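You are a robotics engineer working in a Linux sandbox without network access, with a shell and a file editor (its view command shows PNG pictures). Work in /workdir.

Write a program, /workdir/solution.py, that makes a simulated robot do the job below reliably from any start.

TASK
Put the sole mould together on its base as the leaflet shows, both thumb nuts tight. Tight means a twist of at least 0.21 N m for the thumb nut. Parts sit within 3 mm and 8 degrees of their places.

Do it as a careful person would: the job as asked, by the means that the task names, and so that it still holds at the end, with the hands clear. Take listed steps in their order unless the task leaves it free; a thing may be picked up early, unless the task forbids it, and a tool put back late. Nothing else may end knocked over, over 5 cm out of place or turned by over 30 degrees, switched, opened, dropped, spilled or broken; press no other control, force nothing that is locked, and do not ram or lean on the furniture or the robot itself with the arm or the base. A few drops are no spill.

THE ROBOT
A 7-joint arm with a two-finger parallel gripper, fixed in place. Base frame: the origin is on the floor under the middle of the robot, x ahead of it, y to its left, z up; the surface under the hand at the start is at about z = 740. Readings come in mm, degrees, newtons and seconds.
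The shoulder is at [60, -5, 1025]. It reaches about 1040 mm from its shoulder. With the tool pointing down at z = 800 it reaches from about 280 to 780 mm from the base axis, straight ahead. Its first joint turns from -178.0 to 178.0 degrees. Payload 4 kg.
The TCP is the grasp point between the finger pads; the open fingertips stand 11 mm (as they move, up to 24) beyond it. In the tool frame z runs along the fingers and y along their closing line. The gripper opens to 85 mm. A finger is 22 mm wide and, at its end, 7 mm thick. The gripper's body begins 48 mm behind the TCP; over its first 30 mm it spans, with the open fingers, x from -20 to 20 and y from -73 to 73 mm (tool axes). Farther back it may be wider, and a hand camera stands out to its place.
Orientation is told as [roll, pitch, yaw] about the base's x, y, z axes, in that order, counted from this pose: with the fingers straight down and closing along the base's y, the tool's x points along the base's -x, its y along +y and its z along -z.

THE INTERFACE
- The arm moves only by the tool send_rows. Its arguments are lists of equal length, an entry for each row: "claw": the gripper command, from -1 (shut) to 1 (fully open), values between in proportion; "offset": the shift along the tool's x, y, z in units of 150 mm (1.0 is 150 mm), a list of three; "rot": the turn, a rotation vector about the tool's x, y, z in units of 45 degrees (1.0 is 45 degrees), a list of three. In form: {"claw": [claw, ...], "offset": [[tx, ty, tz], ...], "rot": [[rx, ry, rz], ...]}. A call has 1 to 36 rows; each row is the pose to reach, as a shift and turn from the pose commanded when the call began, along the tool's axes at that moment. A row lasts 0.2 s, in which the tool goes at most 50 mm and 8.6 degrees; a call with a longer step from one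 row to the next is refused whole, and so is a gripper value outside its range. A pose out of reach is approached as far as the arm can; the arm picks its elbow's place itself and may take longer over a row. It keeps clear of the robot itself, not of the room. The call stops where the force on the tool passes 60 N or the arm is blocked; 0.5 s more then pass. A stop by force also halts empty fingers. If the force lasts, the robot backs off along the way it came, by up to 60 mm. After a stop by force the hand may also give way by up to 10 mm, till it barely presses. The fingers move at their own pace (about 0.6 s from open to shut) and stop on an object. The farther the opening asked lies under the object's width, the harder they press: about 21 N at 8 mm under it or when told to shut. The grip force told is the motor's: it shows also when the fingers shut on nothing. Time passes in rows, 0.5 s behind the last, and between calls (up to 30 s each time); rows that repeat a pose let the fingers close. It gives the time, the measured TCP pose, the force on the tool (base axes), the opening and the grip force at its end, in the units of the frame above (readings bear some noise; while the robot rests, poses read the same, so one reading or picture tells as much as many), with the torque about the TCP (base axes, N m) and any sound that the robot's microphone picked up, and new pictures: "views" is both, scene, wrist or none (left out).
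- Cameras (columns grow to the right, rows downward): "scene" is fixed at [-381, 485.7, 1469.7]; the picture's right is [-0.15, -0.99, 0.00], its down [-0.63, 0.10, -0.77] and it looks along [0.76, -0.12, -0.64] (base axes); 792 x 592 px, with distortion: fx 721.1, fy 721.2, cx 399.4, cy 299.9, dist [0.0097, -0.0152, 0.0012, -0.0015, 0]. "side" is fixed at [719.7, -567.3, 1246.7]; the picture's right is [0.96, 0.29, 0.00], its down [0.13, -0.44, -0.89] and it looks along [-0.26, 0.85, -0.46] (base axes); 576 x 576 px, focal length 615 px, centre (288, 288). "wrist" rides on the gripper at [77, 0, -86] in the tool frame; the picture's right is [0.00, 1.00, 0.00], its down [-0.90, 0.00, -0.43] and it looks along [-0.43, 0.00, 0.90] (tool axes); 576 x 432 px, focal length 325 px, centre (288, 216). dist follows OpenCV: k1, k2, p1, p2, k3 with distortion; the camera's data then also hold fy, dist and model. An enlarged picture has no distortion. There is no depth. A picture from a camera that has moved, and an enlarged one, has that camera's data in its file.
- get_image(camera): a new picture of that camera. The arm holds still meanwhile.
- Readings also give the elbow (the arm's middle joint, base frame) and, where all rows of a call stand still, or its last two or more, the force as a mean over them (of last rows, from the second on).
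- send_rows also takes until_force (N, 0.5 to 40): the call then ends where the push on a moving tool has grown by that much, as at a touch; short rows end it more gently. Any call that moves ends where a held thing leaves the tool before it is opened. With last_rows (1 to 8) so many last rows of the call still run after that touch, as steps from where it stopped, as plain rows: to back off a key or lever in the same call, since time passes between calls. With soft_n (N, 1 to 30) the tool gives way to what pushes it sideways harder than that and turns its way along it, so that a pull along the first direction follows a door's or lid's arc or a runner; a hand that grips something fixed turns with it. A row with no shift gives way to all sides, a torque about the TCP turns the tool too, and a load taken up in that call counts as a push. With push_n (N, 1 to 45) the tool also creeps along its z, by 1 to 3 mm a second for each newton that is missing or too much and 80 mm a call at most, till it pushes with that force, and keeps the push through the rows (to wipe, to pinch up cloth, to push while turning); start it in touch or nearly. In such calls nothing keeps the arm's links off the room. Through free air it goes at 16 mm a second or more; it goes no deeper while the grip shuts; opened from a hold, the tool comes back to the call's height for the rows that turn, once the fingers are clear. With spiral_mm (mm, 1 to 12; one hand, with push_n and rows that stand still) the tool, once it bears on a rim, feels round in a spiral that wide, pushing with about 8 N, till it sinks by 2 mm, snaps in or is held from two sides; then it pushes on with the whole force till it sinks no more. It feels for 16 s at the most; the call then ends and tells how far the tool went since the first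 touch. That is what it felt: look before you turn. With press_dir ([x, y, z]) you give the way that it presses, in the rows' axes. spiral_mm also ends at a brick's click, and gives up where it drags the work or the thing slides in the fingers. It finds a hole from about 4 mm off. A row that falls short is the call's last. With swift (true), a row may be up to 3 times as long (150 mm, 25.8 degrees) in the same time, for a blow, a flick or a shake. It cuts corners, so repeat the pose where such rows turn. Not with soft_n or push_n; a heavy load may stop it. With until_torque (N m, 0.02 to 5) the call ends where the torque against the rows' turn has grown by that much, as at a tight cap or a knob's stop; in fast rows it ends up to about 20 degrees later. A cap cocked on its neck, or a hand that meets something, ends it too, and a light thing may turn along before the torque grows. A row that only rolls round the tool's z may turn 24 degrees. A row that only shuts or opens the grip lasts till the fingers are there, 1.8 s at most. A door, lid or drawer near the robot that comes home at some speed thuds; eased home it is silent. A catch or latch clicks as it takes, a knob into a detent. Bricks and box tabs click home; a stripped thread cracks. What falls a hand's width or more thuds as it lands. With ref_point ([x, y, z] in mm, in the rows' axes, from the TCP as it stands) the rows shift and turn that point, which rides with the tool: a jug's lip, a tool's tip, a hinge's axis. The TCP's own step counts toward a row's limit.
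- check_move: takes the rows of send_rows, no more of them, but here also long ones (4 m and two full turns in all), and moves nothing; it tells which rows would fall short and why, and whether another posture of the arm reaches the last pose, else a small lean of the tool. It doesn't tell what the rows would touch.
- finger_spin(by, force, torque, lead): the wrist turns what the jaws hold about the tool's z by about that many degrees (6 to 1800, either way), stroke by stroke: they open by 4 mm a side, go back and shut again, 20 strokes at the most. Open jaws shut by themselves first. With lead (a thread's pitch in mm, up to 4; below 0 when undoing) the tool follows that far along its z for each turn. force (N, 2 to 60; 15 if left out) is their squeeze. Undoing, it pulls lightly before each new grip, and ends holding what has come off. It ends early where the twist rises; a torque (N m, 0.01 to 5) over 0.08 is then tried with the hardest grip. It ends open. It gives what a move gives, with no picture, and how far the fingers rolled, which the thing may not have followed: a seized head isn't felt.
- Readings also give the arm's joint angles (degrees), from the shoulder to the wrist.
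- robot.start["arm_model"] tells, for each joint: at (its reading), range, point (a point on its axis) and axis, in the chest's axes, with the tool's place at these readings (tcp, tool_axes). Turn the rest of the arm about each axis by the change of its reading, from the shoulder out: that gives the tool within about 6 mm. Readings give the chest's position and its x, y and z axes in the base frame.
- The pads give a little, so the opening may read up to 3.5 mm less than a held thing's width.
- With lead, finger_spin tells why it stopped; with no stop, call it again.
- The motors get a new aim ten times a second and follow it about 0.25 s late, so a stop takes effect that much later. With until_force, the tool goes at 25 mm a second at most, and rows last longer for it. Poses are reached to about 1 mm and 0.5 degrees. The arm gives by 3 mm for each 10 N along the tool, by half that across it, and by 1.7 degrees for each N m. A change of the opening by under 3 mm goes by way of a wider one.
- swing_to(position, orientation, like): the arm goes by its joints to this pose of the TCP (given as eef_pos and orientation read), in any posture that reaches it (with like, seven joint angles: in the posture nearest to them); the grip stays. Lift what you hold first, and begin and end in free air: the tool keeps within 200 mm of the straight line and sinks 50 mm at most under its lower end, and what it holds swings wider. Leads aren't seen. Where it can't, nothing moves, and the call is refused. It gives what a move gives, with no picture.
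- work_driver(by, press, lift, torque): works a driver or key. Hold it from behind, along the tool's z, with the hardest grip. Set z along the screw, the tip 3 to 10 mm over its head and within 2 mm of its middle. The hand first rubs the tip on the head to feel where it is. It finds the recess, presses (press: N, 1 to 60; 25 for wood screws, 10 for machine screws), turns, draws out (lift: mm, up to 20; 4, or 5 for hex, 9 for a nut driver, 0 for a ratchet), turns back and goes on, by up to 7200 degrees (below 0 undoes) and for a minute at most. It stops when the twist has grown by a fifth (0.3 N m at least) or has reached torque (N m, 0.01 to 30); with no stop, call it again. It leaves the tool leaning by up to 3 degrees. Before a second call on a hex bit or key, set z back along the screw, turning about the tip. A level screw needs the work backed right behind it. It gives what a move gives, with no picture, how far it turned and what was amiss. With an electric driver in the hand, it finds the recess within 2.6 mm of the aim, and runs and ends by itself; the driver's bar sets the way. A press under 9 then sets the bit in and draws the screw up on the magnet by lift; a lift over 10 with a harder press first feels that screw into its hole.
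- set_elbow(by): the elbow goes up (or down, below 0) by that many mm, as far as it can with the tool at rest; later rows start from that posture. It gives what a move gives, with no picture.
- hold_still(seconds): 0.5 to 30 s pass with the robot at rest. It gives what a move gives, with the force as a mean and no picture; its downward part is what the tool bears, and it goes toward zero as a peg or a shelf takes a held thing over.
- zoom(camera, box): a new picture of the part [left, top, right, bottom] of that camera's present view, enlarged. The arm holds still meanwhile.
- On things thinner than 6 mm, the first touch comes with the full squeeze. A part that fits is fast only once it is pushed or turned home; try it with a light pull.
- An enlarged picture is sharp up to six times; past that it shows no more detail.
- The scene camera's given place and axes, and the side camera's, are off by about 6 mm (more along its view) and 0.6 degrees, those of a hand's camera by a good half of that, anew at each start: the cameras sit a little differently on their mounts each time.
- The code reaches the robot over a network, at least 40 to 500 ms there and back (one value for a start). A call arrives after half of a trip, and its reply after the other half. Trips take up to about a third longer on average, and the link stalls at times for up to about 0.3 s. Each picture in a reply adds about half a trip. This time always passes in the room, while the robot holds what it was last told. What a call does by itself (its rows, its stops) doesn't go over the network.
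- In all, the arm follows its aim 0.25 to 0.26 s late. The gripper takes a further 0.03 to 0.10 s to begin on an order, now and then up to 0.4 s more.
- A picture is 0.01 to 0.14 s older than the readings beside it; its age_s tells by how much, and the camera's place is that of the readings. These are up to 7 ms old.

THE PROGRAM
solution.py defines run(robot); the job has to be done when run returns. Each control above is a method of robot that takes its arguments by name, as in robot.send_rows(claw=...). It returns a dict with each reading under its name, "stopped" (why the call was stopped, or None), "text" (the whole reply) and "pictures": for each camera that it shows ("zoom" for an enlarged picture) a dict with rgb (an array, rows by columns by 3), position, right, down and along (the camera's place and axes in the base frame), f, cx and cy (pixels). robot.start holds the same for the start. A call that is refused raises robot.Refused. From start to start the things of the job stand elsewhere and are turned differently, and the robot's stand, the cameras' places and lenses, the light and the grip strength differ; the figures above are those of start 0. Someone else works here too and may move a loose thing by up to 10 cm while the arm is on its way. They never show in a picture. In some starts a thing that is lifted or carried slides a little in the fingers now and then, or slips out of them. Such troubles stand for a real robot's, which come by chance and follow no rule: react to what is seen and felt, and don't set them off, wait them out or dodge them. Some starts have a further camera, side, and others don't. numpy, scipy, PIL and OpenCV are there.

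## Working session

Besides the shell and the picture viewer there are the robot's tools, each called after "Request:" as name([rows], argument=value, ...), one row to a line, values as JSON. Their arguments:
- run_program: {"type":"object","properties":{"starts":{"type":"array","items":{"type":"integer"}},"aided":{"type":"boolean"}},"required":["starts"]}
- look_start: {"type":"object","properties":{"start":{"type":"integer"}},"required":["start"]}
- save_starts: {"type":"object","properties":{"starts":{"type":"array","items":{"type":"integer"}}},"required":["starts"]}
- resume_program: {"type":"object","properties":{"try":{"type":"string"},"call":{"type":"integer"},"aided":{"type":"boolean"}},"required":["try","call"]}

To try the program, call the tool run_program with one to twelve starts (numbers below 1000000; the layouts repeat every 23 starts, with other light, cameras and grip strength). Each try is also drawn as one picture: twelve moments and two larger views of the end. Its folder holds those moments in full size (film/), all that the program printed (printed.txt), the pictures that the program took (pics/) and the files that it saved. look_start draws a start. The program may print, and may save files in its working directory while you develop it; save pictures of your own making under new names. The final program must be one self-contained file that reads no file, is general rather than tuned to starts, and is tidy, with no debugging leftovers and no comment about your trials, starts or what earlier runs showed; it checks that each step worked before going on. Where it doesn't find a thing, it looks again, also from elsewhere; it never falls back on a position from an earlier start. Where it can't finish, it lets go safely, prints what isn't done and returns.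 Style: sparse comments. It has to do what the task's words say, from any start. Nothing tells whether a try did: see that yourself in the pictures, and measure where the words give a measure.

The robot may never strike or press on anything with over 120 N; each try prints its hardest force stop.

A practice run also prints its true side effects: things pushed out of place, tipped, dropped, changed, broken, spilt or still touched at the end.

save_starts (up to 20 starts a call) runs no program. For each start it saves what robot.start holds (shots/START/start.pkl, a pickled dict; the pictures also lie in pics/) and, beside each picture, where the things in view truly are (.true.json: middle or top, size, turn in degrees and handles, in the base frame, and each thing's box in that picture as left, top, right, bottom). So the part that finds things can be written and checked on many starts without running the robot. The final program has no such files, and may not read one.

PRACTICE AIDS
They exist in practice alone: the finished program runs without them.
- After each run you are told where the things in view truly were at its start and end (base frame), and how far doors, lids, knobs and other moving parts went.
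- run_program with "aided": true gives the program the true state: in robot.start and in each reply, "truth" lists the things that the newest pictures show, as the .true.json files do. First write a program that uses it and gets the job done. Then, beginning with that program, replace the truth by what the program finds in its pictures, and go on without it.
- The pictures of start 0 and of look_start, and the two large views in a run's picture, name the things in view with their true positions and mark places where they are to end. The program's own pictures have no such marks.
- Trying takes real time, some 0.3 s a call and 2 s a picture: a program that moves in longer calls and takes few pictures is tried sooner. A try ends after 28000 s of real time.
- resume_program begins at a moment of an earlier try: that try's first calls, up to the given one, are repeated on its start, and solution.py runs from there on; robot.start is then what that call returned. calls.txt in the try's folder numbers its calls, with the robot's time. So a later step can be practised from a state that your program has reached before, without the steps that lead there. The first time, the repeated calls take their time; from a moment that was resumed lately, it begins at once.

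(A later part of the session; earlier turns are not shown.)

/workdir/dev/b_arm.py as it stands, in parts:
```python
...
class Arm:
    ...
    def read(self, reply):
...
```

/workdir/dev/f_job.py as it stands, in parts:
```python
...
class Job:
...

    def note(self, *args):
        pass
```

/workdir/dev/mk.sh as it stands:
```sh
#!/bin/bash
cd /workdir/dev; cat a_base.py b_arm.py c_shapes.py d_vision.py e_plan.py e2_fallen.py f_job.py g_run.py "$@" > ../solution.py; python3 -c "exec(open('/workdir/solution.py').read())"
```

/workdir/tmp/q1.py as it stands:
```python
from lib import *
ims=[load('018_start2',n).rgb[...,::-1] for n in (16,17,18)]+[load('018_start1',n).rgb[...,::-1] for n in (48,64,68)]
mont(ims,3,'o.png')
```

```bash
cd /workdir/dev; cat e_plan.py dbg.py m1.py q1.py ed.py
```

```text
# ---------------------------------------------------------------- planning

TILTS = (0, 8, -8, 16, 24, -16, 32, 40, 48, 56)
LEANS = (0, 7, -7, 14, -14, 20, -20)
HAND_BLOCKS = [block((38, -45, 45, -62), (46, -46, 46, -200)), block((16, -18, 18, -70), (16, -18, 18, -100)) + [78, 0, 0],
               block((12, -18, 18, -95), (12, -18, 18, -125)) - [50, 0, 0], block((20, -48, 48, -145), (20, -48, 48, -170)) + [60, 0, 0]]
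BARRED = 100
GROUND_LOW, GROUND_CELL = np.array([-1000.0, -1100.0]), 5.0


class Thing:
    """A part in the room; once mounted, its place is kept against its host."""

    def __init__(self, shape, place, host=None, fallen=False):
        self.shape, self.place, self.host, self.fallen = shape, place, host, fallen

    @property
    def pose(self):
        return self.host.pose @ self.place if self.host else self.place


@lru_cache(None)
def hand_points(opening):
    weights = [np.kron([1 - c, c], np.kron([1 - a, a], [1 - b, b]))
               for a in np.linspace(0, 1, 6) for b in (0, 0.5, 1) for c in (0, 0.1, 0.3, 0.6, 1)]
    y, tip = opening / 2, tip_reach(opening)
    knuckle = block((14, y + 10, y + 29, tip - 44), (16, y, y + 31, tip - 60))
    return np.vstack([np.array(weights) @ corners for corners in [*finger_blocks(opening), knuckle, knuckle * [1, -1, 1], *HAND_BLOCKS]])


def layers(prism, T):
    """Flat polygons that make up a prism as it is seen from above."""
    if abs(T[2, 2]) < 0.5:
        corners = apply(T, prism.corners)
        return [lifted(cv2.convexHull(corners[:, :2].astype(np.float32))[:, 0], corners[:, 2].max())]
    return [apply(T, lifted(prism.outline, z)) for z in (prism.levels if slant(T) > 3 else [prism.high])]


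def stamp(mask, polygons, low, cell, value=1):
    for polygon in polygons:
        cv2.fillPoly(mask, [np.round((polygon[:, :2] - low) * 8 / cell).astype(np.int32)], value, shift=3)
    return mask


class Relief:
    """The heights of the things round a place, and the grips that have failed. What isn't seen to be table may be a wall."""

    def __init__(self, things, centre, table, off_table, fumbles):
        self.low, self.table, self.off_table, self.fumbles = centre[:2] - 220, table, off_table, fumbles
        self.heights = np.full((440, 440), table, np.float32)
        for thing in (t for t in things if norm(t.pose[:2, 3] - centre[:2]) < 400):
            axis = thing.pose[:3, 2]
            slope = axis[:2] / axis[2] if abs(axis[2]) >= 0.5 else np.zeros(2)
            for layer in (layer for prism in thing.shape.prisms for layer in layers(prism, thing.pose)):
                row, column = np.nonzero(stamp(np.zeros((440, 440), np.uint8), [layer], self.low, 1))
                top = layer[0, 2] - (np.c_[column, row] + self.low - layer[0, :2]) @ slope
                self.heights[row, column] = np.maximum(self.heights[row, column], top)
        self.near, self.wide = (cv2.dilate(self.heights, cv2.getStructuringElement(cv2.MORPH_ELLIPSE, (n, n))) for n in (3, 9))
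        self.solid = cv2.erode(self.heights, cv2.getStructuringElement(cv2.MORPH_ELLIPSE, (9, 9)))

    def under(self, points, heights):
        column, row = np.clip(np.round(points[:, :2] - self.low).astype(int), 0, 439).T
        return heights[row, column]

    def outside(self, points):
        """How far the points are from what is known to be table."""
        return sample(self.off_table, (points[:, :2] - GROUND_LOW) / GROUND_CELL + 0.5)

    def cost(self, T, opening):
        """What it takes to put the tool there: BARRED or more if it can't be done."""
        effort = max(strain(T), strain(raised(T, 70)))
        if effort > 1.15:
            return BARRED * effort
        points = apply(T, hand_points(round(opening)))
        near, wide = ((self.under(points, heights) - points[:, 2]).max() for heights in (self.near, self.wide))
        outside = self.outside(points)
        wall = np.max((outside > 5) * (self.table + 20 + 1.4 * outside - points[:, 2]))
        tried = sum(apart(T, F) < 30 and abs(T[:3, 1] @ F[:3, 1]) > 0.9 and T[:3, 2] @ F[:3, 2] > 0.97 for F in self.fumbles)
        return BARRED * (near > 0.3) + 0.6 * (wide > 0.3) + min(wall / 20, 2) + 0.3 * effort + 10 * max(effort - 0.9, 0) + 1.5 * tried ** 2


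def headings(shape):
    return [turn(z=a) for a in range(0, 360, 360 // shape.turns if shape.turns else 15)]


def holds(shape, leans=(0,)):
    """The tool's poses on a part, with the width that it grips and how awkward each one is."""
    for tilt, lean, (rank, (x, y, direction, width, tip)) in product(TILTS, leans, enumerate(shape.grips)):
        height = (2 + abs(np.sin(np.radians(lean))) * (width / 2 + 6) if lean else tip) + 11 * abs(np.sin(np.radians(tilt)))
        for flip in (90, -90) if shape.turns == 1 else (90,):
            fingers = flat(x, y, height, direction + flip) @ DOWN @ shift(0.18 * tilt) @ turn(x=lean) @ turn(y=tilt)
            yield fingers @ shift(z=-tip_reach(width)), width, 0.5 * rank + max(tilt / 16, -tilt / 7) + abs(lean) / 3


class Plan:
    """How to take a part from its pose to a seat or, with none given, just to lift it."""

    def __init__(self, shape, pose, source, seat=None, target=None):
        self.cost = np.inf
        for grip, width, awkward in holds(shape, LEANS if seat is None and shape in (RED, BLUE) else (0,)):
            if awkward >= self.cost:
                continue
            picks = [pose @ spin @ grip for spin in headings(shape)]
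            shut = [source.cost(T, width + 5) if shape.drop else 0 for T in picks]
            cost, i, gap = min((max(source.cost(T, width + gap), shut[i]) + 3 / gap, i, gap)
                               for i, T in enumerate(picks) for gap in (16, 8))
            cost += awkward + (0 if seat is None else drop_off(shape, seat, inv(grip), width, target)[0])
            if cost < self.cost:
                self.cost, self.spin, self.grip, self.width, self.opening = cost, headings(shape)[i], grip, width, width + gap

    def pick(self, pose):
        return pose @ self.spin @ self.grip


def drop_off(shape, seat, hold, width, relief):
    """The cost of putting a held part on the seat, the heading that is best for it and the room to open."""
    cost, i, gap = min((relief.cost(raised(seat @ spin @ inv(hold), shape.drop), width + gap - 6) + 2 / gap, i, gap)
                       for i, spin in enumerate(headings(shape)) for gap in (10, 4))
    return cost, seat @ headings(shape)[i], gap


def stroke(nut, relief):
    """The tool's first and last hold on a nut for one clockwise stroke, as a pose and an angle."""
    options = []
    for grip, width, awkward in holds(NUT):
        costs = [relief.cost(nut @ spin @ grip, width + 12) for spin in headings(NUT)]
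        for first in range(24):
            for count in range(3, 13):
                worst = max(costs[first - k] for k in range(count + 1))
                options.append((worst + awkward + 12 / count, 15 * count, headings(NUT)[first] @ grip))
    return min(options, key=lambda option: option[0])


def vantage(target, distance, roll, tilt):
    """A pose of the tool from which its camera sees the target over the fingers."""
    camera = tool_pose(target, roll, tilt) @ CAMERA
    camera[:3, 3] = target
    T = camera @ shift(0, 0.1 * distance, -distance) @ inv(CAMERA)
    for _ in range(30):
        if strain(T) > 0.85:
            T = shift(*polar(radius(T[:3, 3]) * 0.96 + 20, azimuth(T[:3, 3]), T[2, 3]) - T[:3, 3]) @ T
    return T


import pickle, time, sys
np.set_printoptions(precision=1, suppress=True, linewidth=220)
LOG = []
_vi = View.__init__
def _init(self, picture, width, mount, light=None):
    _vi(self, picture, width, mount, light); self.n = len(LOG)
    LOG.append(self.n)
    pickle.dump(dict(pic=picture, width=width, mount=mount, light=light), open(f'v{self.n:03d}.pkl', 'wb'))
View.__init__ = _init
CALLS = [0]
class Counting:
    def __init__(self, robot): self._r = robot; self.start = robot.start; self.Refused = robot.Refused
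    def __getattr__(self, name):
        f = getattr(self._r, name)
        def g(**k):
            if CALLS[0] > 2000 or time.time() - T0 > 6000: raise SystemError('cap')
            r = f(**k); CALLS[0] += 1
            st = r.get('stopped')
            extra = [l for l in r['text'].splitlines() if l != st and any(w in l.lower() for w in ('sound', 'short', 'reach', 'heard'))]
            if st and 'as much as was asked' not in st or extra: log('    !', CALLS[0], name, st, extra, r.get('eef_pos'))
            return r
        return g
def log(*a):
    with open('log.txt', 'a') as f: _print(*a, file=f)
_print = print
def print(*a):
    _print(CALLS[0], *a); log('>>>', CALLS[0], *a)
FITS = []; STEP = [-1]; T0 = time.time()
def note(self, what, *a):
    arm = self.arm; tag = f'{CALLS[0]:3d} {what:7s}'
    if a and isinstance(a[0], Fit):
        f = a[0]; ref = a[1].pose if isinstance(a[1], Thing) else f.view.tool @ a[1]
        FITS.append(dict(what=what, n=f.view.n, shape=f.shape.name, guess=ref, pose=f.pose, q=f.quality, load=arm.load)); pickle.dump(FITS, open('fits.pkl', 'wb'))
        extra = ('F', arm.force, np.array(arm.reply['wrist_torque']) * 100, 'w', arm.width) if what == 'held' else ()
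        log(tag, f'v{f.view.n} {f.shape.name} q{f.quality:.2f} u{f.support:.2f} s{f.seen:.2f}', unscrew(inv(ref) @ f.pose), *extra)
    elif what == 'plan':
        p = a[0]; log(tag, f'cost {p.cost:.2f} w{p.width} tilt {slant(p.grip @ DOWN):.0f} lean {np.degrees(np.arcsin(p.grip[2, 1])):.0f} open {p.opening}', '' if a[1] else 'RELAY')
    elif what == 'regrip':
        t, p = a; log(tag, t.shape.name, f'cost {p.cost:.1f} left {p.left} w {p.width} open {p.opening} pick tilt {slant(p.pick(t.pose) @ DOWN):.0f} roll {roll_of(p.pick(t.pose)):.0f} put tilt {slant(p.rest @ p.grip @ DOWN):.0f}')
        pickle.dump(dict(pose=t.pose, shape=t.shape.name), open(f'regrip{CALLS[0]}.pkl', 'wb'))
    elif what == 'found':
        log(tag, f'v{len(LOG) - 1}', a[0], *[f'{m:.2f} {p} {s}' for m, p, s in a[1]]); save_state(self, f'f{CALLS[0]}')
    elif what == 'inspect':
        log(tag, f'v{len(LOG) - 1}', a[0], ' '.join(f'{m:.2f}' for m in a[1]), *a[2:])
    elif what == 'seen':
        log(tag, f'v{a[0].n}', a[1].shape.name, unscrew(inv(a[2]) @ a[1].pose)[[0, 1, 5]], a[1].pose[:3, 3])
    elif what == 'step':
        STEP[0] += 1; save_state(self, STEP[0]); log('==', STEP[0], a[0].name, round(time.time() - T0))
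    elif what == 'stock':
        log(tag, f'v{len(LOG)}', 'missing', [s.name for s in SEARCH_ORDER if self.missing(s)]); save_state(self, f'c{CALLS[0]}')
    elif a and isinstance(a[0], np.ndarray) and a[0].shape == (4, 4):
        log(tag, 'err', arm.pose[:3, 3] - a[0][:3, 3], unscrew(inv(a[0]) @ arm.pose)[3:], 'F', arm.force, 'w', arm.width, arm.reply['grip_force'], 't', arm.reply['t'], *a[1:])
    else: log(tag, *a)
Job.note = note
SHAPES = {s.name: s for s in list(globals().values()) if isinstance(s, Shape)}
def save_state(job, step):
    d = {k: v for k, v in job.__dict__.items() if k not in ('robot', 'arm', 'things', 'base', 'off_table', 'views', 'held', 'tight', 'regrip')}
    d['arm'] = {k: v for k, v in job.arm.__dict__.items() if k not in ('robot', 'reply')}
    d['reply'] = {k: v for k, v in job.arm.reply.items() if k != 'pictures'}
    d['things'] = [(t.shape.name, t.place, job.things.index(t.host) if t.host else None) for t in job.things]
    d['calls'] = CALLS[0]; d['step'] = step
    pickle.dump(d, open(f'state{step}.pkl', 'wb'))
def load_state(robot):
    import base64, zlib
    d = pickle.loads(zlib.decompress(base64.b64decode(STATE)))
    job = Job.__new__(Job); job.robot = robot; job.arm = Arm.__new__(Arm); job.arm.__dict__.update(d.pop('arm')); job.arm.robot = robot; job.arm.reply = d.pop('reply')
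    T = d.pop('things'); job.things = [Thing(SHAPES[n], p) for n, p, h in T]; job.held = None
    for t, (n, p, h) in zip(job.things, T): t.host = None if h is None else job.things[h]
    job.base = job.things[0]; CALLS[0] = d.pop('calls'); step = d.pop('step'); job.__dict__.update(d)
    job.take_stock([])
    return job, step
STATE = None
_run = run
def run(robot):
    try:
        _run(Counting(robot))
    except SystemError as e:
        print('CAP', e)
    print('end', round(time.time() - T0))
def _assemble(self):
    for shape, host, offset in STEPS:
        self.note('step', shape)
        thing = self.insist(self.put_in, shape, self.of(host, False)[0], raised(offset, THREAD * (shape is NUT)))
        if shape is NUT:
            self.insist(self.tighten, thing, 0.2)
Job.assemble = _assemble
import re
def sub(f,a,b,n=1):
    s=open('/workdir/dev/'+f).read(); assert a in s,(f,a); open('/workdir/dev/'+f,'w').write(s.replace(a,b,n))
def swap(f,name,new):
    """replace a def/class (by name) with new text"""
    s=open('/workdir/dev/'+f).read()
    m=re.search(r'^( *)(def|class) '+name+r'\b.*?(?=^\1\S|^ {0,3}\S|\Z)' if False else r'^( *)(def|class) '+name+r'\b',s,re.M); assert m,name
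    ind=len(m.group(1)); lines=s[m.start():].split('\n'); k=1
    while k<len(lines) and (not lines[k].strip() or len(lines[k])-len(lines[k].lstrip())>ind): k+=1
    while not lines[k-1].strip(): k-=1
    open('/workdir/dev/'+f,'w').write(s[:m.start()]+new.strip('\n')+'\n'+'\n'.join(lines[k:]))
```

```bash
cd /workdir/dev; ./mk.sh dbg.py m1.py; cat > mkclean.sh <<'EOF'
#!/bin/bash
cd /workdir/dev
cat a_base.py b_arm.py c_shapes.py d_vision.py e_plan.py e2_fallen.py f_job.py g_run.py | python3 -c "
import sys,re
s=sys.stdin.read()
s=s.replace('\n    def note(self, *args):\n        pass\n','')
s=re.sub(r'(?m)^ *self\.note\(.*\n','',s)
open('/workdir/solution.py','w').write(s)
"
python3 -c "exec(open('/workdir/solution.py').read())"; grep -c note ../solution.py
EOF
chmod +x mkclean.sh; ls /workdir /workdir/runs 2>/dev/null | tail -30; df -h /workdir | tail -1
```

```text
021_start13
021_start3
021_start5
021_start6
021_start7
021_start8
021_start9
022_start14
022_start16
022_start17
022_start18
023_start0
025_start3
025_start6
026_start12
026_start5
026_start7
026_start9
027_start0
027_start10
027_start12
027_start2
028_start26
028_start27
028_start31
028_start34
028_start37
028_start38
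028_start39
028_start41
/dev/vda        252G  7.0G   75G   9% /
```

Request:
run_program(starts=[28,29,30,32,36,40,42,61,70,46,33,48])

```text
start 28: the program crashed; ended at 482 s after 273 calls; force stops 0; side effects: sm lid is still touched; picture: runs/029_start28/film.png
truly, at the start (base frame, mm): mould base middle [554.0, 235.0, 776.0], turned -27.0 degrees; heel insert middle [387.0, 183.0, 746.0], turned 66.0 degrees; waist insert middle [543.0, -27.0, 746.0], turned 77.0 degrees; ball insert middle [153.0, 477.0, 746.0], turned -170.0 degrees; toe insert middle [491.0, 448.0, 746.0], turned -74.0 degrees; heel core middle [236.0, 368.0, 744.0], turned -59.0 degrees; size plug middle [442.0, 169.0, 750.0], turned -120.0 degrees; guide pin middle [668.0, 39.0, 769.0], turned -45.0 degrees; guide pin middle [704.0, 3.0, 769.0], turned -45.0 degrees; guide pin middle [739.0, -32.0, 769.0], turned -45.0 degrees; guide pin middle [774.0, -67.0, 769.0], turned -45.0 degrees; side frame middle [279.0, 405.0, 752.0], turned -45.0 degrees; side frame middle [448.0, 568.0, 752.0], turned 68.0 degrees; mould lid middle [896.0, 92.0, 752.0], turned -115.0 degrees; sprue bush middle [762.0, -211.0, 753.0], turned 81.0 degrees; washer middle [651.0, -14.0, 769.0], turned -45.0 degrees
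truly, at the end (base frame, mm): mould base middle [554.0, 235.0, 776.0], turned -27.0 degrees; heel insert middle [505.0, 258.0, 766.0], turned -27.0 degrees; waist insert middle [540.0, 238.0, 766.0], turned -27.0 degrees; ball insert middle [574.0, 225.0, 766.0], turned -27.0 degrees; toe insert middle [606.0, 210.0, 766.0], turned -27.0 degrees; heel core middle [506.0, 257.0, 776.0], turned -27.0 degrees; size plug middle [541.0, 239.0, 770.0], turned -117.0 degrees; guide pin middle [472.0, 236.0, 770.0], turned -12.0 degrees; guide pin middle [504.0, 300.0, 770.0], turned -12.0 degrees; guide pin middle [604.0, 169.0, 770.0], turned -12.0 degrees; guide pin middle [637.0, 233.0, 771.0], turned -117.0 degrees; side frame middle [544.0, 213.0, 772.0], turned -27.0 degrees; side frame middle [565.0, 257.0, 772.0], turned -27.0 degrees; mould lid middle [558.0, 233.0, 1038.0], turned -87.0 degrees; sprue bush middle [762.0, -211.0, 753.0], turned 81.0 degrees; washer middle [650.0, -14.0, 769.0], turned -45.0 degrees
270 Giving up: it found no way there; nothing moved.
Traceback (most recent call last):
  File "solution.py", line 1817, in run
    _run(Counting(robot))
    ~~~~^^^^^^^^^^^^^^^^^
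  File "solution.py", line 1740, in run
    job.withdraw()
    ~~~~~~~~~~~~^^
  File "solution.py", line 1715, in withdraw
    self.recover()
    ~~~~~~~~~~~~^^
  File "solution.py", line 1687, in recover
    self.move(self.clear(self.arm.aim))
    ~~~~~~~~~^^^^^^^^^^^^^^^^^^^^^^^^^^
  File "solution.py", line 1196, in move
    arm.swing(raised(self.clear(tool_pose(polar(480, azimuth(arm.aim[:3, 3]), self.table), 0)), 130))
    ~~~~~~~~~^^^^^^^^^^^^^^^^^^^^^^^^^^^^^^^^^^^^^^^^^^^^^^^^^^^^^^^^^^^^^^^^^^^^^^^^^^^^^^^^^^^^^^^^
  File "solution.py", line 257, in swing
    self.read(self.robot.swing_to(position=T[:3, 3].tolist(), orientation=angles.tolist(), like=posture(T)[1].tolist()))
              ~~~~~~~~~~~~~~~~~~~^^^^^^^^^^^^^^^^^^^^^^^^^^^^^^^^^^^^^^^^^^^^^^^^^^^^^^^^^^^^^^^^^^^^^^^^^^^^^^^^^^^^^^
  File "solution.py", line 1758, in g
    r = f(**k); CALLS[0] += 1
Refused: it found no way there; nothing moved

start 29: the program ran to its end; ended at 1247 s after 669 calls; force stops 0; side effects: none; picture: runs/029_start29/film.png
truly, at the start (base frame, mm): mould base middle [455.0, 477.0, 776.0], turned 127.0 degrees; heel insert middle [183.0, 431.0, 746.0], turned 74.0 degrees; waist insert middle [629.0, 491.0, 746.0], turned 34.0 degrees; ball insert middle [356.0, 641.0, 746.0], turned -21.0 degrees; toe insert middle [327.0, 336.0, 746.0], turned -154.0 degrees; heel core middle [381.0, 375.0, 744.0], turned -79.0 degrees; size plug middle [193.0, 589.0, 750.0], turned 47.0 degrees; guide pin middle [555.0, 322.0, 769.0], turned -44.0 degrees; guide pin middle [591.0, 287.0, 769.0], turned -44.0 degrees; guide pin middle [627.0, 252.0, 769.0], turned -44.0 degrees; guide pin middle [663.0, 217.0, 769.0], turned -44.0 degrees; side frame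 middle [215.0, 658.0, 752.0], turned -52.0 degrees; side frame middle [217.0, 842.0, 752.0], turned 99.0 degrees; mould lid middle [764.0, 341.0, 752.0], turned -54.0 degrees; sprue bush middle [456.0, 208.0, 753.0], turned -79.0 degrees; washer middle [538.0, 269.0, 769.0], turned -44.0 degrees
truly, at the end (base frame, mm): mould base middle [455.0, 477.0, 776.0], turned 127.0 degrees; heel insert middle [490.0, 435.0, 766.0], turned 128.0 degrees; waist insert middle [467.0, 467.0, 766.0], turned 128.0 degrees; ball insert middle [442.0, 494.0, 766.0], turned 127.0 degrees; toe insert middle [419.0, 522.0, 766.0], turned 128.0 degrees; heel core middle [489.0, 435.0, 776.0], turned -52.0 degrees; size plug middle [466.0, 465.0, 770.0], turned 114.0 degrees; guide pin middle [529.0, 440.0, 770.0], turned 67.0 degrees; guide pin middle [472.0, 396.0, 770.0], turned 68.0 degrees; guide pin middle [439.0, 558.0, 770.0], turned 84.0 degrees; guide pin middle [381.0, 514.0, 770.0], turned 83.0 degrees; side frame middle [475.0, 492.0, 772.0], turned 127.0 degrees; side frame middle [436.0, 462.0, 772.0], turned 127.0 degrees; mould lid middle [456.0, 477.0, 796.0], turned -53.0 degrees; sprue bush middle [456.0, 478.0, 806.0], turned 33.0 degrees; washer middle [518.0, 395.0, 794.0], turned -29.0 degrees
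55 Trying again: the fingers missed the heel insert.
669 The mould is together and both thumb nuts are tight.
669 end 2352

start 30: the program ran to its end; ended at 1359 s after 733 calls; force stops 0; side effects: none; picture: runs/029_start30/film.png
truly, at the start (base frame, mm): mould base middle [364.0, 501.0, 776.0], turned 0.0 degrees; heel insert middle [239.0, 350.0, 746.0], turned 121.0 degrees; waist insert middle [343.0, 387.0, 746.0], turned 27.0 degrees; ball insert middle [350.0, 629.0, 746.0], turned 116.0 degrees; toe insert middle [453.0, 346.0, 746.0], turned -31.0 degrees; heel core middle [272.0, 406.0, 744.0], turned -179.0 degrees; size plug middle [133.0, 420.0, 750.0], turned -154.0 degrees; guide pin middle [557.0, 433.0, 769.0], turned -9.0 degrees; guide pin middle [607.0, 425.0, 769.0], turned -9.0 degrees; guide pin middle [656.0, 417.0, 769.0], turned -9.0 degrees; guide pin middle [706.0, 409.0, 769.0], turned -9.0 degrees; side frame middle [-44.0, 387.0, 752.0], turned -170.0 degrees; side frame middle [19.0, 649.0, 752.0], turned -35.0 degrees; mould lid middle [673.0, 599.0, 752.0], turned -32.0 degrees; sprue bush middle [726.0, 295.0, 753.0], turned 117.0 degrees; washer middle [574.0, 380.0, 769.0], turned -9.0 degrees
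truly, at the end (base frame, mm): mould base middle [364.0, 501.0, 776.0], turned 0.0 degrees; heel insert middle [309.0, 499.0, 766.0], turned 0.0 degrees; waist insert middle [349.0, 498.0, 766.0], turned 0.0 degrees; ball insert middle [386.0, 501.0, 766.0], turned 0.0 degrees; toe insert middle [421.0, 503.0, 766.0], turned 0.0 degrees; heel core middle [310.0, 499.0, 776.0], turned 180.0 degrees; size plug middle [349.0, 499.0, 770.0], turned 176.0 degrees; guide pin middle [290.0, 465.0, 770.0], turned 5.0 degrees; guide pin middle [290.0, 537.0, 770.0], turned 67.0 degrees; guide pin middle [438.0, 465.0, 770.0], turned -86.0 degrees; guide pin middle [438.0, 537.0, 770.0], turned -70.0 degrees; side frame middle [364.0, 477.0, 772.0], turned 0.0 degrees; side frame middle [364.0, 525.0, 772.0], turned 0.0 degrees; mould lid middle [364.0, 502.0, 796.0], turned 0.0 degrees; sprue bush middle [364.0, 502.0, 806.0], turned 176.0 degrees; washer middle [259.0, 501.0, 794.0], turned 37.0 degrees
104 Trying again: the fingers missed the toe insert.
227 Trying again: the part slipped out of the fingers.
733 The mould is together and both thumb nuts are tight.
733 end 2518

start 32: the program ran to its end; ended at 1394 s after 716 calls; force stops 0; side effects: none; picture: runs/029_start32/film.png
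truly, at the start (base frame, mm): mould base middle [477.0, 393.0, 776.0], turned -133.0 degrees; heel insert middle [470.0, 150.0, 746.0], turned 165.0 degrees; waist insert middle [391.0, 47.0, 746.0], turned 113.0 degrees; ball insert middle [318.0, 438.0, 746.0], turned -154.0 degrees; toe insert middle [171.0, 356.0, 746.0], turned -149.0 degrees; heel core middle [344.0, 512.0, 744.0], turned 142.0 degrees; size plug middle [352.0, 111.0, 750.0], turned -95.0 degrees; guide pin middle [602.0, 113.0, 769.0], turned -53.0 degrees; guide pin middle [632.0, 73.0, 769.0], turned -53.0 degrees; guide pin middle [661.0, 33.0, 769.0], turned -53.0 degrees; guide pin middle [691.0, -7.0, 769.0], turned -53.0 degrees; side frame middle [134.0, 569.0, 752.0], turned 119.0 degrees; side frame middle [395.0, 680.0, 752.0], turned -149.0 degrees; mould lid middle [694.0, 244.0, 752.0], turned 158.0 degrees; sprue bush middle [546.0, -54.0, 753.0], turned 59.0 degrees; washer middle [577.0, 63.0, 769.0], turned -53.0 degrees
truly, at the end (base frame, mm): mould base middle [477.0, 393.0, 776.0], turned -133.0 degrees; heel insert middle [513.0, 434.0, 766.0], turned -133.0 degrees; waist insert middle [485.0, 406.0, 766.0], turned -133.0 degrees; ball insert middle [462.0, 376.0, 766.0], turned -134.0 degrees; toe insert middle [439.0, 350.0, 766.0], turned -134.0 degrees; heel core middle [513.0, 433.0, 776.0], turned 47.0 degrees; size plug middle [486.0, 405.0, 770.0], turned 27.0 degrees; guide pin middle [502.0, 471.0, 770.0], turned 174.0 degrees; guide pin middle [554.0, 422.0, 770.0], turned -177.0 degrees; guide pin middle [400.0, 364.0, 770.0], turned -172.0 degrees; guide pin middle [452.0, 314.0, 770.0], turned -173.0 degrees; side frame middle [460.0, 410.0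, 772.0], turned -134.0 degrees; side frame middle [494.0, 376.0, 772.0], turned -133.0 degrees; mould lid middle [477.0, 393.0, 796.0], turned -133.0 degrees; sprue bush middle [477.0, 393.0, 806.0], turned 106.0 degrees; washer middle [549.0, 468.0, 794.0], turned -142.0 degrees
716 The mould is together and both thumb nuts are tight.
716 end 2582

start 36: the program ran to its end; ended at 1343 s after 681 calls; force stops 0; side effects: none; picture: runs/029_start36/film.png
truly, at the start (base frame, mm): mould base middle [436.0, 511.0, 776.0], turned 96.0 degrees; heel insert middle [216.0, 583.0, 746.0], turned 169.0 degrees; waist insert middle [420.0, 257.0, 746.0], turned 41.0 degrees; ball insert middle [235.0, 354.0, 746.0], turned -10.0 degrees; toe insert middle [436.0, 173.0, 746.0], turned -82.0 degrees; heel core middle [147.0, 528.0, 744.0], turned -145.0 degrees; size plug middle [363.0, 669.0, 750.0], turned 142.0 degrees; guide pin middle [542.0, 315.0, 769.0], turned -38.0 degrees; guide pin middle [581.0, 284.0, 769.0], turned -38.0 degrees; guide pin middle [620.0, 253.0, 769.0], turned -38.0 degrees; guide pin middle [660.0, 223.0, 769.0], turned -38.0 degrees; side frame middle [45.0, 610.0, 752.0], turned 39.0 degrees; side frame middle [280.0, 738.0, 752.0], turned 177.0 degrees; mould lid middle [700.0, 345.0, 752.0], turned 130.0 degrees; sprue bush middle [255.0, 426.0, 753.0], turned -123.0 degrees; washer middle [530.0, 261.0, 769.0], turned -38.0 degrees
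truly, at the end (base frame, mm): mould base middle [436.0, 511.0, 776.0], turned 96.0 degrees; heel insert middle [444.0, 457.0, 766.0], turned 96.0 degrees; waist insert middle [441.0, 496.0, 766.0], turned 96.0 degrees; ball insert middle [433.0, 533.0, 766.0], turned 96.0 degrees; toe insert middle [428.0, 568.0, 766.0], turned 96.0 degrees; heel core middle [443.0, 458.0, 776.0], turned -84.0 degrees; size plug middle [439.0, 496.0, 770.0], turned 85.0 degrees; guide pin middle [479.0, 441.0, 770.0], turned 51.0 degrees; guide pin middle [407.0, 434.0, 770.0], turned 45.0 degrees; guide pin middle [464.0, 589.0, 770.0], turned 74.0 degrees; guide pin middle [392.0, 581.0, 770.0], turned 57.0 degrees; side frame middle [460.0, 514.0, 772.0], turned 96.0 degrees; side frame middle [411.0, 508.0, 772.0], turned 96.0 degrees; mould lid middle [435.0, 512.0, 796.0], turned 96.0 degrees; sprue bush middle [435.0, 512.0, 806.0], turned -88.0 degrees; washer middle [446.0, 408.0, 794.0], turned -59.0 degrees
681 The mould is together and both thumb nuts are tight.
681 end 2517

start 40: the program ran to its end; ended at 1235 s after 688 calls; force stops 0; side effects: none; picture: runs/029_start40/film.png
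truly, at the start (base frame, mm): mould base middle [439.0, 370.0, 776.0], turned 111.0 degrees; heel insert middle [453.0, 24.0, 746.0], turned 148.0 degrees; waist insert middle [335.0, 152.0, 746.0], turned -161.0 degrees; ball insert middle [128.0, 445.0, 746.0], turned -115.0 degrees; toe insert middle [206.0, 372.0, 746.0], turned -81.0 degrees; heel core middle [84.0, 401.0, 744.0], turned 30.0 degrees; size plug middle [436.0, 161.0, 750.0], turned -29.0 degrees; guide pin middle [640.0, 121.0, 769.0], turned -75.0 degrees; guide pin middle [653.0, 73.0, 769.0], turned -75.0 degrees; guide pin middle [666.0, 25.0, 769.0], turned -75.0 degrees; guide pin middle [680.0, -23.0, 769.0], turned -75.0 degrees; side frame middle [239.0, 559.0, 752.0], turned -54.0 degrees; side frame middle [350.0, 691.0, 752.0], turned 75.0 degrees; mould lid middle [806.0, 204.0, 752.0], turned 101.0 degrees; sprue bush middle [380.0, 214.0, 753.0], turned -178.0 degrees; washer middle [598.0, 84.0, 769.0], turned -75.0 degrees
truly, at the end (base frame, mm): mould base middle [439.0, 369.0, 776.0], turned 111.0 degrees; heel insert middle [461.0, 319.0, 766.0], turned 111.0 degrees; waist insert middle [447.0, 356.0, 766.0], turned 111.0 degrees; ball insert middle [431.0, 390.0, 766.0], turned 111.0 degrees; toe insert middle [417.0, 423.0, 766.0], turned 111.0 degrees; heel core middle [460.0, 320.0, 776.0], turned 111.0 degrees; size plug middle [447.0, 356.0, 770.0], turned 67.0 degrees; guide pin middle [499.0, 313.0, 770.0], turned 36.0 degrees; guide pin middle [431.0, 287.0, 770.0], turned 37.0 degrees; guide pin middle [446.0, 451.0, 770.0], turned 51.0 degrees; guide pin middle [379.0, 426.0, 770.0], turned 51.0 degrees; side frame middle [462.0, 378.0, 772.0], turned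 111.0 degrees; side frame middle [416.0, 360.0, 772.0], turned 111.0 degrees; mould lid middle [439.0, 369.0, 796.0], turned 111.0 degrees; sprue bush middle [438.0, 369.0, 806.0], turned -82.0 degrees; washer middle [475.0, 272.0, 794.0], turned -44.0 degrees
247 Trying again: the fingers missed the lid.
688 The mould is together and both thumb nuts are tight.
688 end 2354

start 42: the program ran to its end; ended at 1381 s after 743 calls; force stops 0; side effects: none; picture: runs/029_start42/film.png
truly, at the start (base frame, mm): mould base middle [487.0, 541.0, 776.0], turned 48.0 degrees; heel insert middle [273.0, 514.0, 746.0], turned -80.0 degrees; waist insert middle [304.0, 374.0, 746.0], turned 50.0 degrees; ball insert middle [414.0, 731.0, 746.0], turned -124.0 degrees; toe insert middle [540.0, 374.0, 746.0], turned -50.0 degrees; heel core middle [400.0, 644.0, 744.0], turned -154.0 degrees; size plug middle [228.0, 593.0, 750.0], turned 168.0 degrees; guide pin middle [568.0, 289.0, 769.0], turned -47.0 degrees; guide pin middle [602.0, 253.0, 769.0], turned -47.0 degrees; guide pin middle [637.0, 216.0, 769.0], turned -47.0 degrees; guide pin middle [671.0, 180.0, 769.0], turned -47.0 degrees; side frame middle [284.0, 742.0, 752.0], turned -120.0 degrees; side frame middle [97.0, 770.0, 752.0], turned 24.0 degrees; mould lid middle [739.0, 331.0, 752.0], turned -53.0 degrees; sprue bush middle [390.0, 377.0, 753.0], turned -129.0 degrees; washer middle [549.0, 237.0, 769.0], turned -47.0 degrees
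truly, at the end (base frame, mm): mould base middle [487.0, 541.0, 776.0], turned 48.0 degrees; heel insert middle [452.0, 499.0, 766.0], turned 49.0 degrees; waist insert middle [479.0, 527.0, 766.0], turned 48.0 degrees; ball insert middle [501.0, 558.0, 766.0], turned 48.0 degrees; toe insert middle [524.0, 585.0, 766.0], turned 48.0 degrees; heel core middle [452.0, 499.0, 776.0], turned -132.0 degrees; size plug middle [479.0, 528.0, 770.0], turned 142.0 degrees; guide pin middle [465.0, 462.0, 770.0], turned -26.0 degrees; guide pin middle [411.0, 509.0, 770.0], turned -27.0 degrees; guide pin middle [563.0, 572.0, 770.0], turned 34.0 degrees; guide pin middle [509.0, 620.0, 770.0], turned 75.0 degrees; side frame middle [504.0, 525.0, 772.0], turned 49.0 degrees; side frame middle [469.0, 558.0, 772.0], turned 48.0 degrees; mould lid middle [487.0, 541.0, 796.0], turned 48.0 degrees; sprue bush middle [486.0, 541.0, 806.0], turned -66.0 degrees; washer middle [418.0, 463.0, 794.0], turned -112.0 degrees
743 The mould is together and both thumb nuts are tight.
743 end 2536

start 61: the program ran to its end; ended at 1172 s after 632 calls; force stops 0; side effects: none; picture: runs/029_start61/film.png
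truly, at the start (base frame, mm): mould base middle [509.0, 410.0, 776.0], turned -45.0 degrees; heel insert middle [305.0, 357.0, 746.0], turned 114.0 degrees; waist insert middle [469.0, 253.0, 746.0], turned -26.0 degrees; ball insert middle [386.0, 334.0, 746.0], turned -118.0 degrees; toe insert middle [680.0, 397.0, 746.0], turned 115.0 degrees; heel core middle [616.0, 482.0, 744.0], turned 34.0 degrees; size plug middle [400.0, 521.0, 750.0], turned 135.0 degrees; guide pin middle [588.0, 208.0, 769.0], turned -27.0 degrees; guide pin middle [632.0, 185.0, 769.0], turned -27.0 degrees; guide pin middle [677.0, 162.0, 769.0], turned -27.0 degrees; guide pin middle [722.0, 140.0, 769.0], turned -27.0 degrees; side frame middle [370.0, 581.0, 752.0], turned 35.0 degrees; side frame middle [282.0, 726.0, 752.0], turned -34.0 degrees; mould lid middle [796.0, 264.0, 752.0], turned -49.0 degrees; sprue bush middle [701.0, -41.0, 753.0], turned 106.0 degrees; washer middle [587.0, 152.0, 769.0], turned -27.0 degrees
truly, at the end (base frame, mm): mould base middle [509.0, 410.0, 776.0], turned -45.0 degrees; heel insert middle [469.0, 447.0, 766.0], turned -45.0 degrees; waist insert middle [496.0, 418.0, 766.0], turned -45.0 degrees; ball insert middle [525.0, 394.0, 766.0], turned -45.0 degrees; toe insert middle [552.0, 370.0, 766.0], turned -45.0 degrees; heel core middle [470.0, 446.0, 776.0], turned -45.0 degrees; size plug middle [498.0, 419.0, 770.0], turned 120.0 degrees; guide pin middle [431.0, 437.0, 770.0], turned 0.0 degrees; guide pin middle [482.0, 488.0, 770.0], turned 3.0 degrees; guide pin middle [536.0, 332.0, 770.0], turned 0.0 degrees; guide pin middle [587.0, 383.0, 770.0], turned 18.0 degrees; side frame middle [492.0, 392.0, 772.0], turned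 -45.0 degrees; side frame middle [527.0, 427.0, 772.0], turned -45.0 degrees; mould lid middle [509.0, 411.0, 796.0], turned -45.0 degrees; sprue bush middle [509.0, 410.0, 806.0], turned -119.0 degrees; washer middle [436.0, 483.0, 794.0], turned -112.0 degrees
632 The mould is together and both thumb nuts are tight.
632 end 2194

start 70: the program ran to its end; ended at 414 s after 219 calls; force stops 0; side effects: sm core on the floor; picture: runs/029_start70/film.png
truly, at the start (base frame, mm): mould base middle [483.0, 538.0, 776.0], turned -23.0 degrees; heel insert middle [332.0, 474.0, 746.0], turned 4.0 degrees; waist insert middle [527.0, 142.0, 746.0], turned -80.0 degrees; ball insert middle [403.0, 379.0, 746.0], turned -109.0 degrees; toe insert middle [297.0, 384.0, 746.0], turned 132.0 degrees; heel core middle [190.0, 494.0, 744.0], turned -69.0 degrees; size plug middle [236.0, 443.0, 750.0], turned 62.0 degrees; guide pin middle [559.0, 312.0, 769.0], turned -47.0 degrees; guide pin middle [593.0, 275.0, 769.0], turned -47.0 degrees; guide pin middle [627.0, 238.0, 769.0], turned -47.0 degrees; guide pin middle [661.0, 202.0, 769.0], turned -47.0 degrees; side frame middle [205.0, 652.0, 752.0], turned -48.0 degrees; side frame middle [297.0, 775.0, 752.0], turned 168.0 degrees; mould lid middle [773.0, 328.0, 752.0], turned -136.0 degrees; sprue bush middle [419.0, 240.0, 753.0], turned 129.0 degrees; washer middle [539.0, 259.0, 769.0], turned -47.0 degrees
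truly, at the end (base frame, mm): mould base middle [483.0, 538.0, 776.0], turned -23.0 degrees; heel insert middle [432.0, 557.0, 766.0], turned -23.0 degrees; waist insert middle [468.0, 541.0, 766.0], turned -23.0 degrees; ball insert middle [503.0, 530.0, 766.0], turned -23.0 degrees; toe insert middle [537.0, 517.0, 766.0], turned -22.0 degrees; heel core middle [-1119.0, 1226.0, 4.0], turned 81.0 degrees; size plug middle [236.0, 443.0, 750.0], turned 62.0 degrees; guide pin middle [559.0, 312.0, 769.0], turned -47.0 degrees; guide pin middle [593.0, 275.0, 769.0], turned -47.0 degrees; guide pin middle [627.0, 238.0, 769.0], turned -47.0 degrees; guide pin middle [661.0, 202.0, 769.0], turned -47.0 degrees; side frame middle [205.0, 652.0, 752.0], turned -48.0 degrees; side frame middle [297.0, 775.0, 752.0], turned 168.0 degrees; mould lid middle [773.0, 328.0, 752.0], turned -136.0 degrees; sprue bush middle [419.0, 240.0, 753.0], turned 129.0 degrees; washer middle [539.0, 259.0, 769.0], turned -47.0 degrees
39 Trying again: the part slipped out of the fingers.
143 Trying again: the part slipped out of the fingers.
163 Trying again: the part slipped out of the fingers.
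217 Giving up: the heel core was not found.
219 Not done: putting in the heel core, putting in the size plug, putting in the guide pin, putting in the blue side frame, putting in the red side frame, putting in the lid, putting in the sprue bush, putting in the washer, putting in the thumb nut, tightening the thumb nuts.
219 end 478

start 46: the program ran to its end; ended at 1188 s after 686 calls; force stops 0; side effects: none; picture: runs/029_start46/film.png
truly, at the start (base frame, mm): mould base middle [472.0, 315.0, 776.0], turned -42.0 degrees; heel insert middle [589.0, 480.0, 746.0], turned -133.0 degrees; waist insert middle [208.0, 365.0, 746.0], turned -139.0 degrees; ball insert middle [471.0, 513.0, 746.0], turned -175.0 degrees; toe insert middle [609.0, -53.0, 746.0], turned 49.0 degrees; heel core middle [345.0, 234.0, 744.0], turned 76.0 degrees; size plug middle [114.0, 651.0, 750.0], turned -97.0 degrees; guide pin middle [655.0, 107.0, 769.0], turned -56.0 degrees; guide pin middle [683.0, 66.0, 769.0], turned -56.0 degrees; guide pin middle [711.0, 24.0, 769.0], turned -56.0 degrees; guide pin middle [739.0, -17.0, 769.0], turned -56.0 degrees; side frame middle [231.0, 495.0, 752.0], turned 112.0 degrees; side frame middle [364.0, 679.0, 752.0], turned -80.0 degrees; mould lid middle [780.0, 207.0, 752.0], turned 150.0 degrees; sprue bush middle [493.0, 132.0, 753.0], turned 55.0 degrees; washer middle [627.0, 58.0, 769.0], turned -56.0 degrees
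truly, at the end (base frame, mm): mould base middle [472.0, 315.0, 776.0], turned -42.0 degrees; heel insert middle [431.0, 350.0, 766.0], turned -42.0 degrees; waist insert middle [459.0, 322.0, 766.0], turned -42.0 degrees; ball insert middle [489.0, 300.0, 766.0], turned -42.0 degrees; toe insert middle [517.0, 277.0, 766.0], turned -42.0 degrees; heel core middle [431.0, 349.0, 776.0], turned -42.0 degrees; size plug middle [461.0, 323.0, 770.0], turned -141.0 degrees; guide pin middle [394.0, 338.0, 770.0], turned -23.0 degrees; guide pin middle [442.0, 391.0, 770.0], turned -8.0 degrees; guide pin middle [503.0, 239.0, 770.0], turned -23.0 degrees; guide pin middle [551.0, 292.0, 770.0], turned 3.0 degrees; side frame middle [457.0, 297.0, 772.0], turned -42.0 degrees; side frame middle [489.0, 333.0, 772.0], turned -42.0 degrees; mould lid middle [473.0, 315.0, 796.0], turned 138.0 degrees; sprue bush middle [473.0, 314.0, 806.0], turned 72.0 degrees; washer middle [396.0, 385.0, 794.0], turned -103.0 degrees
70 Trying again: the fingers met something beside the toe insert.
294 Trying again: the sprue bush is not where it was.
686 The mould is together and both thumb nuts are tight.
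686 end 2143

start 33: the program ran to its end; ended at 1184 s after 693 calls; force stops 0; side effects: none; picture: runs/029_start33/film.png
truly, at the start (base frame, mm): mould base middle [495.0, 361.0, 776.0], turned -46.0 degrees; heel insert middle [387.0, 540.0, 746.0], turned -133.0 degrees; waist insert middle [511.0, 95.0, 746.0], turned 94.0 degrees; ball insert middle [421.0, 225.0, 746.0], turned -79.0 degrees; toe insert middle [473.0, 634.0, 746.0], turned -124.0 degrees; heel core middle [446.0, 143.0, 744.0], turned 142.0 degrees; size plug middle [408.0, 312.0, 750.0], turned 43.0 degrees; guide pin middle [665.0, 170.0, 769.0], turned -47.0 degrees; guide pin middle [699.0, 133.0, 769.0], turned -47.0 degrees; guide pin middle [732.0, 96.0, 769.0], turned -47.0 degrees; guide pin middle [766.0, 59.0, 769.0], turned -47.0 degrees; side frame middle [220.0, 573.0, 752.0], turned -25.0 degrees; side frame middle [146.0, 494.0, 752.0], turned 141.0 degrees; mould lid middle [783.0, 216.0, 752.0], turned -46.0 degrees; sprue bush middle [552.0, 161.0, 753.0], turned -101.0 degrees; washer middle [645.0, 117.0, 769.0], turned -47.0 degrees
truly, at the end (base frame, mm): mould base middle [495.0, 361.0, 776.0], turned -46.0 degrees; heel insert middle [457.0, 400.0, 766.0], turned -47.0 degrees; waist insert middle [483.0, 370.0, 766.0], turned -46.0 degrees; ball insert middle [511.0, 346.0, 766.0], turned -47.0 degrees; toe insert middle [537.0, 321.0, 766.0], turned -46.0 degrees; heel core middle [457.0, 399.0, 776.0], turned 133.0 degrees; size plug middle [484.0, 370.0, 770.0], turned 41.0 degrees; guide pin middle [419.0, 390.0, 770.0], turned -18.0 degrees; guide pin middle [471.0, 440.0, 770.0], turned -18.0 degrees; guide pin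 middle [520.0, 283.0, 770.0], turned -19.0 degrees; guide pin middle [572.0, 333.0, 770.0], turned -92.0 degrees; side frame middle [478.0, 345.0, 772.0], turned -46.0 degrees; side frame middle [513.0, 379.0, 772.0], turned -46.0 degrees; mould lid middle [495.0, 361.0, 796.0], turned -47.0 degrees; sprue bush middle [495.0, 362.0, 806.0], turned 33.0 degrees; washer middle [425.0, 437.0, 794.0], turned -124.0 degrees
92 Trying again: the fingers met something beside the ball insert.
693 The mould is together and both thumb nuts are tight.
693 end 2541

start 48: the program ran to its end; ended at 1362 s after 766 calls; force stops 0; side effects: none; picture: runs/029_start48/film.png
truly, at the start (base frame, mm): mould base middle [409.0, 524.0, 776.0], turned 135.0 degrees; heel insert middle [432.0, 82.0, 746.0], turned -95.0 degrees; waist insert middle [559.0, 268.0, 746.0], turned 145.0 degrees; ball insert middle [268.0, 386.0, 746.0], turned -150.0 degrees; toe insert middle [591.0, 88.0, 746.0], turned -6.0 degrees; heel core middle [199.0, 291.0, 744.0], turned 41.0 degrees; size plug middle [306.0, 663.0, 750.0], turned -29.0 degrees; guide pin middle [444.0, 277.0, 769.0], turned -45.0 degrees; guide pin middle [479.0, 241.0, 769.0], turned -45.0 degrees; guide pin middle [515.0, 206.0, 769.0], turned -45.0 degrees; guide pin middle [550.0, 170.0, 769.0], turned -45.0 degrees; side frame middle [99.0, 516.0, 752.0], turned -161.0 degrees; side frame middle [203.0, 719.0, 752.0], turned -129.0 degrees; mould lid middle [694.0, 278.0, 752.0], turned -46.0 degrees; sprue bush middle [645.0, 124.0, 753.0], turned 113.0 degrees; washer middle [426.0, 224.0, 769.0], turned -45.0 degrees
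truly, at the end (base frame, mm): mould base middle [409.0, 524.0, 776.0], turned 135.0 degrees; heel insert middle [448.0, 487.0, 766.0], turned 135.0 degrees; waist insert middle [422.0, 516.0, 766.0], turned 135.0 degrees; ball insert middle [393.0, 540.0, 766.0], turned 135.0 degrees; toe insert middle [367.0, 564.0, 766.0], turned 135.0 degrees; heel core middle [448.0, 488.0, 776.0], turned 135.0 degrees; size plug middle [421.0, 515.0, 770.0], turned 90.0 degrees; guide pin middle [486.0, 497.0, 770.0], turned 60.0 degrees; guide pin middle [435.0, 447.0, 771.0], turned 74.0 degrees; guide pin middle [382.0, 602.0, 770.0], turned -162.0 degrees; guide pin middle [331.0, 552.0, 770.0], turned 90.0 degrees; side frame middle [426.0, 542.0, 772.0], turned 135.0 degrees; side frame middle [391.0, 507.0, 772.0], turned 135.0 degrees; mould lid middle [408.0, 525.0, 796.0], turned -45.0 degrees; sprue bush middle [408.0, 526.0, 806.0], turned 8.0 degrees; washer middle [482.0, 451.0, 794.0], turned -27.0 degrees
55 Trying again: the part slipped out of the fingers.
304 Trying again: the part slipped out of the fingers.
341 Trying again: the part slipped out of the fingers.
766 The mould is together and both thumb nuts are tight.
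766 end 2560
```

```bash
cd /workdir/runs/029_start28; ls | head -20; tail -32 log.txt | cut -c1-260; tail -14 calls.txt | cut -c1-300
```

```text
calls.txt
film
film.png
fits.pkl
log.txt
pics
printed.txt
solution.py
state0.pkl
state1.pkl
state10.pkl
state11.pkl
state12.pkl
state2.pkl
state3.pkl
state4.pkl
state5.pkl
state6.pkl
state7.pkl
state8.pkl
209 track   v44 base q0.97 u0.97 s0.58 [ 0.  -0.2 -0.   0.  -0.  -0.1]
213 down    err [ 0.1 -0.1  0.4] [ 0.3 -0.2 -0.2] F [-0.4  0.   0.6] w 9.5 21.8 t 378.7 [0. 0.]
219 track   v45 base q0.96 u0.98 s0.60 [ 0.4 -0.   0.   0.  -0.  -0. ]
219 placed  v45 guide pin q1.00 u1.00 s1.00 [-0.2 -0.2 -0.1  0.1 -0.2 -0. ]
== 10 blue side frame 451
219 plan    cost 0.39 w19.2 tilt 0 lean 0 open 35.2 
221 seen    v46 blue side frame [-0.3 -0.2 -0. ] [270.5 397.2 740.4]
224 grip    err [-0.3 -0.2 -0.2] [ 0.  -0.   0.2] F [ 0.2 -0.3  1.8] w 20.2 21.2 t 395.1
226 held    v47 blue side frame q0.90 u0.89 s0.69 [-0.2 -0.7 -0.4  0.6  0.3  0.4] F [ 0.4 -0.5 -3.2] [-6. -5.  0.] w 20.2
226 track   v47 base q0.94 u0.94 s0.33 [-0.1  0.1  0.   0.  -0.  -0.1]
231 down    err [0.5 0.6 0.2] [-0.1 -0.1 -0.2] F [-0.5  0.3 -0.9] w 20.2 22.2 t 412.3 [0. 0.]
237 track   v48 base q0.97 u0.97 s0.47 [ 0.1 -0.4  0.   0.  -0.   0.1]
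237 placed  v48 blue side frame q0.98 u0.97 s0.72 [ 0.1  1.1 -0.5 -0.3  0.   0.1]
== 11 red side frame 486
237 plan    cost 1.29 w34.7 tilt 0 lean 0 open 50.7 
239 seen    v49 red side frame [ 0.2 -0.2  0. ] [437.9 573.2 740.4]
242 grip    err [0.4 0.4 0.7] [-0.1  0.1  0.1] F [ 0.  -0.3 -0.3] w 34.8 21.8 t 428.7
244 held    v50 red side frame q0.95 u0.93 s0.65 [-0.2 -0.8 -0.2 -0.3  0.2  0. ] F [-0.1  0.3 -3.4] [-1.  0. -1.] w 34.8
244 track   v50 base q1.00 u1.00 s0.12 [ 0.2  0.3 -0.   0.  -0.  -0. ]
249 down    err [-0.2  0.8 -0.7] [-0.1 -0.2 -0.2] F [-0.3 -0.2 -3.2] w 34.8 21.4 t 445.9 [0. 0.]
255 track   v51 base q0.99 u0.99 s0.34 [-0.3  0.3  0.  -0.  -0.  -0. ]
255 placed  v51 red side frame q1.00 u1.00 s0.57 [-0.3  0.3 -0.4 -0.2  0.1  0.1]
== 12 lid 530
255 plan    cost 3.23 w60 tilt 32 lean 0 open 76 
257 seen    v52 lid [-0.4  0.   0.1] [895.4  92.9 740.4]
260 grip    err [-0.3 -0.  -1. ] [ 0.1  0.1 -0.1] F [-0.4 -0.4 -2.7] w 59.7 21.9 t 462.3
263 held    v53 lid q0.99 u0.99 s0.66 [-0.4  0.2 -0.4 -0.3 -0.1  0. ] F [-0.9 -0.7 -6.8] [-2.  2.  1.] w 59.7
263 track   v53 base q0.00 u0.00 s0.00 [ 0. -0.  0. -0. -0. -0.]
265 track   v54 base q0.00 u0.00 s0.00 [ 0. -0.  0. -0. -0. -0.]
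267 track   v55 base q0.00 u0.00 s0.00 [ 0. -0.  0. -0. -0. -0.]
269 track   v56 base q0.97 u0.98 s0.21 [-0.1 -0.3  0.  -0.  -0.   0.1]
>>> 270 Giving up: it found no way there; nothing moved.
258 456.7 s send_rows
259 460.3 s send_rows
260 462.3 s send_rows
261 468.0 s send_rows
262 471.4 s set_elbow
263 471.4 s get_image
264 473.2 s send_rows
265 473.3 s get_image
266 475.6 s send_rows
267 475.7 s get_image
268 478.4 s send_rows
269 478.5 s get_image
270 480.4 s send_rows
271 482.3 s send_rows
```

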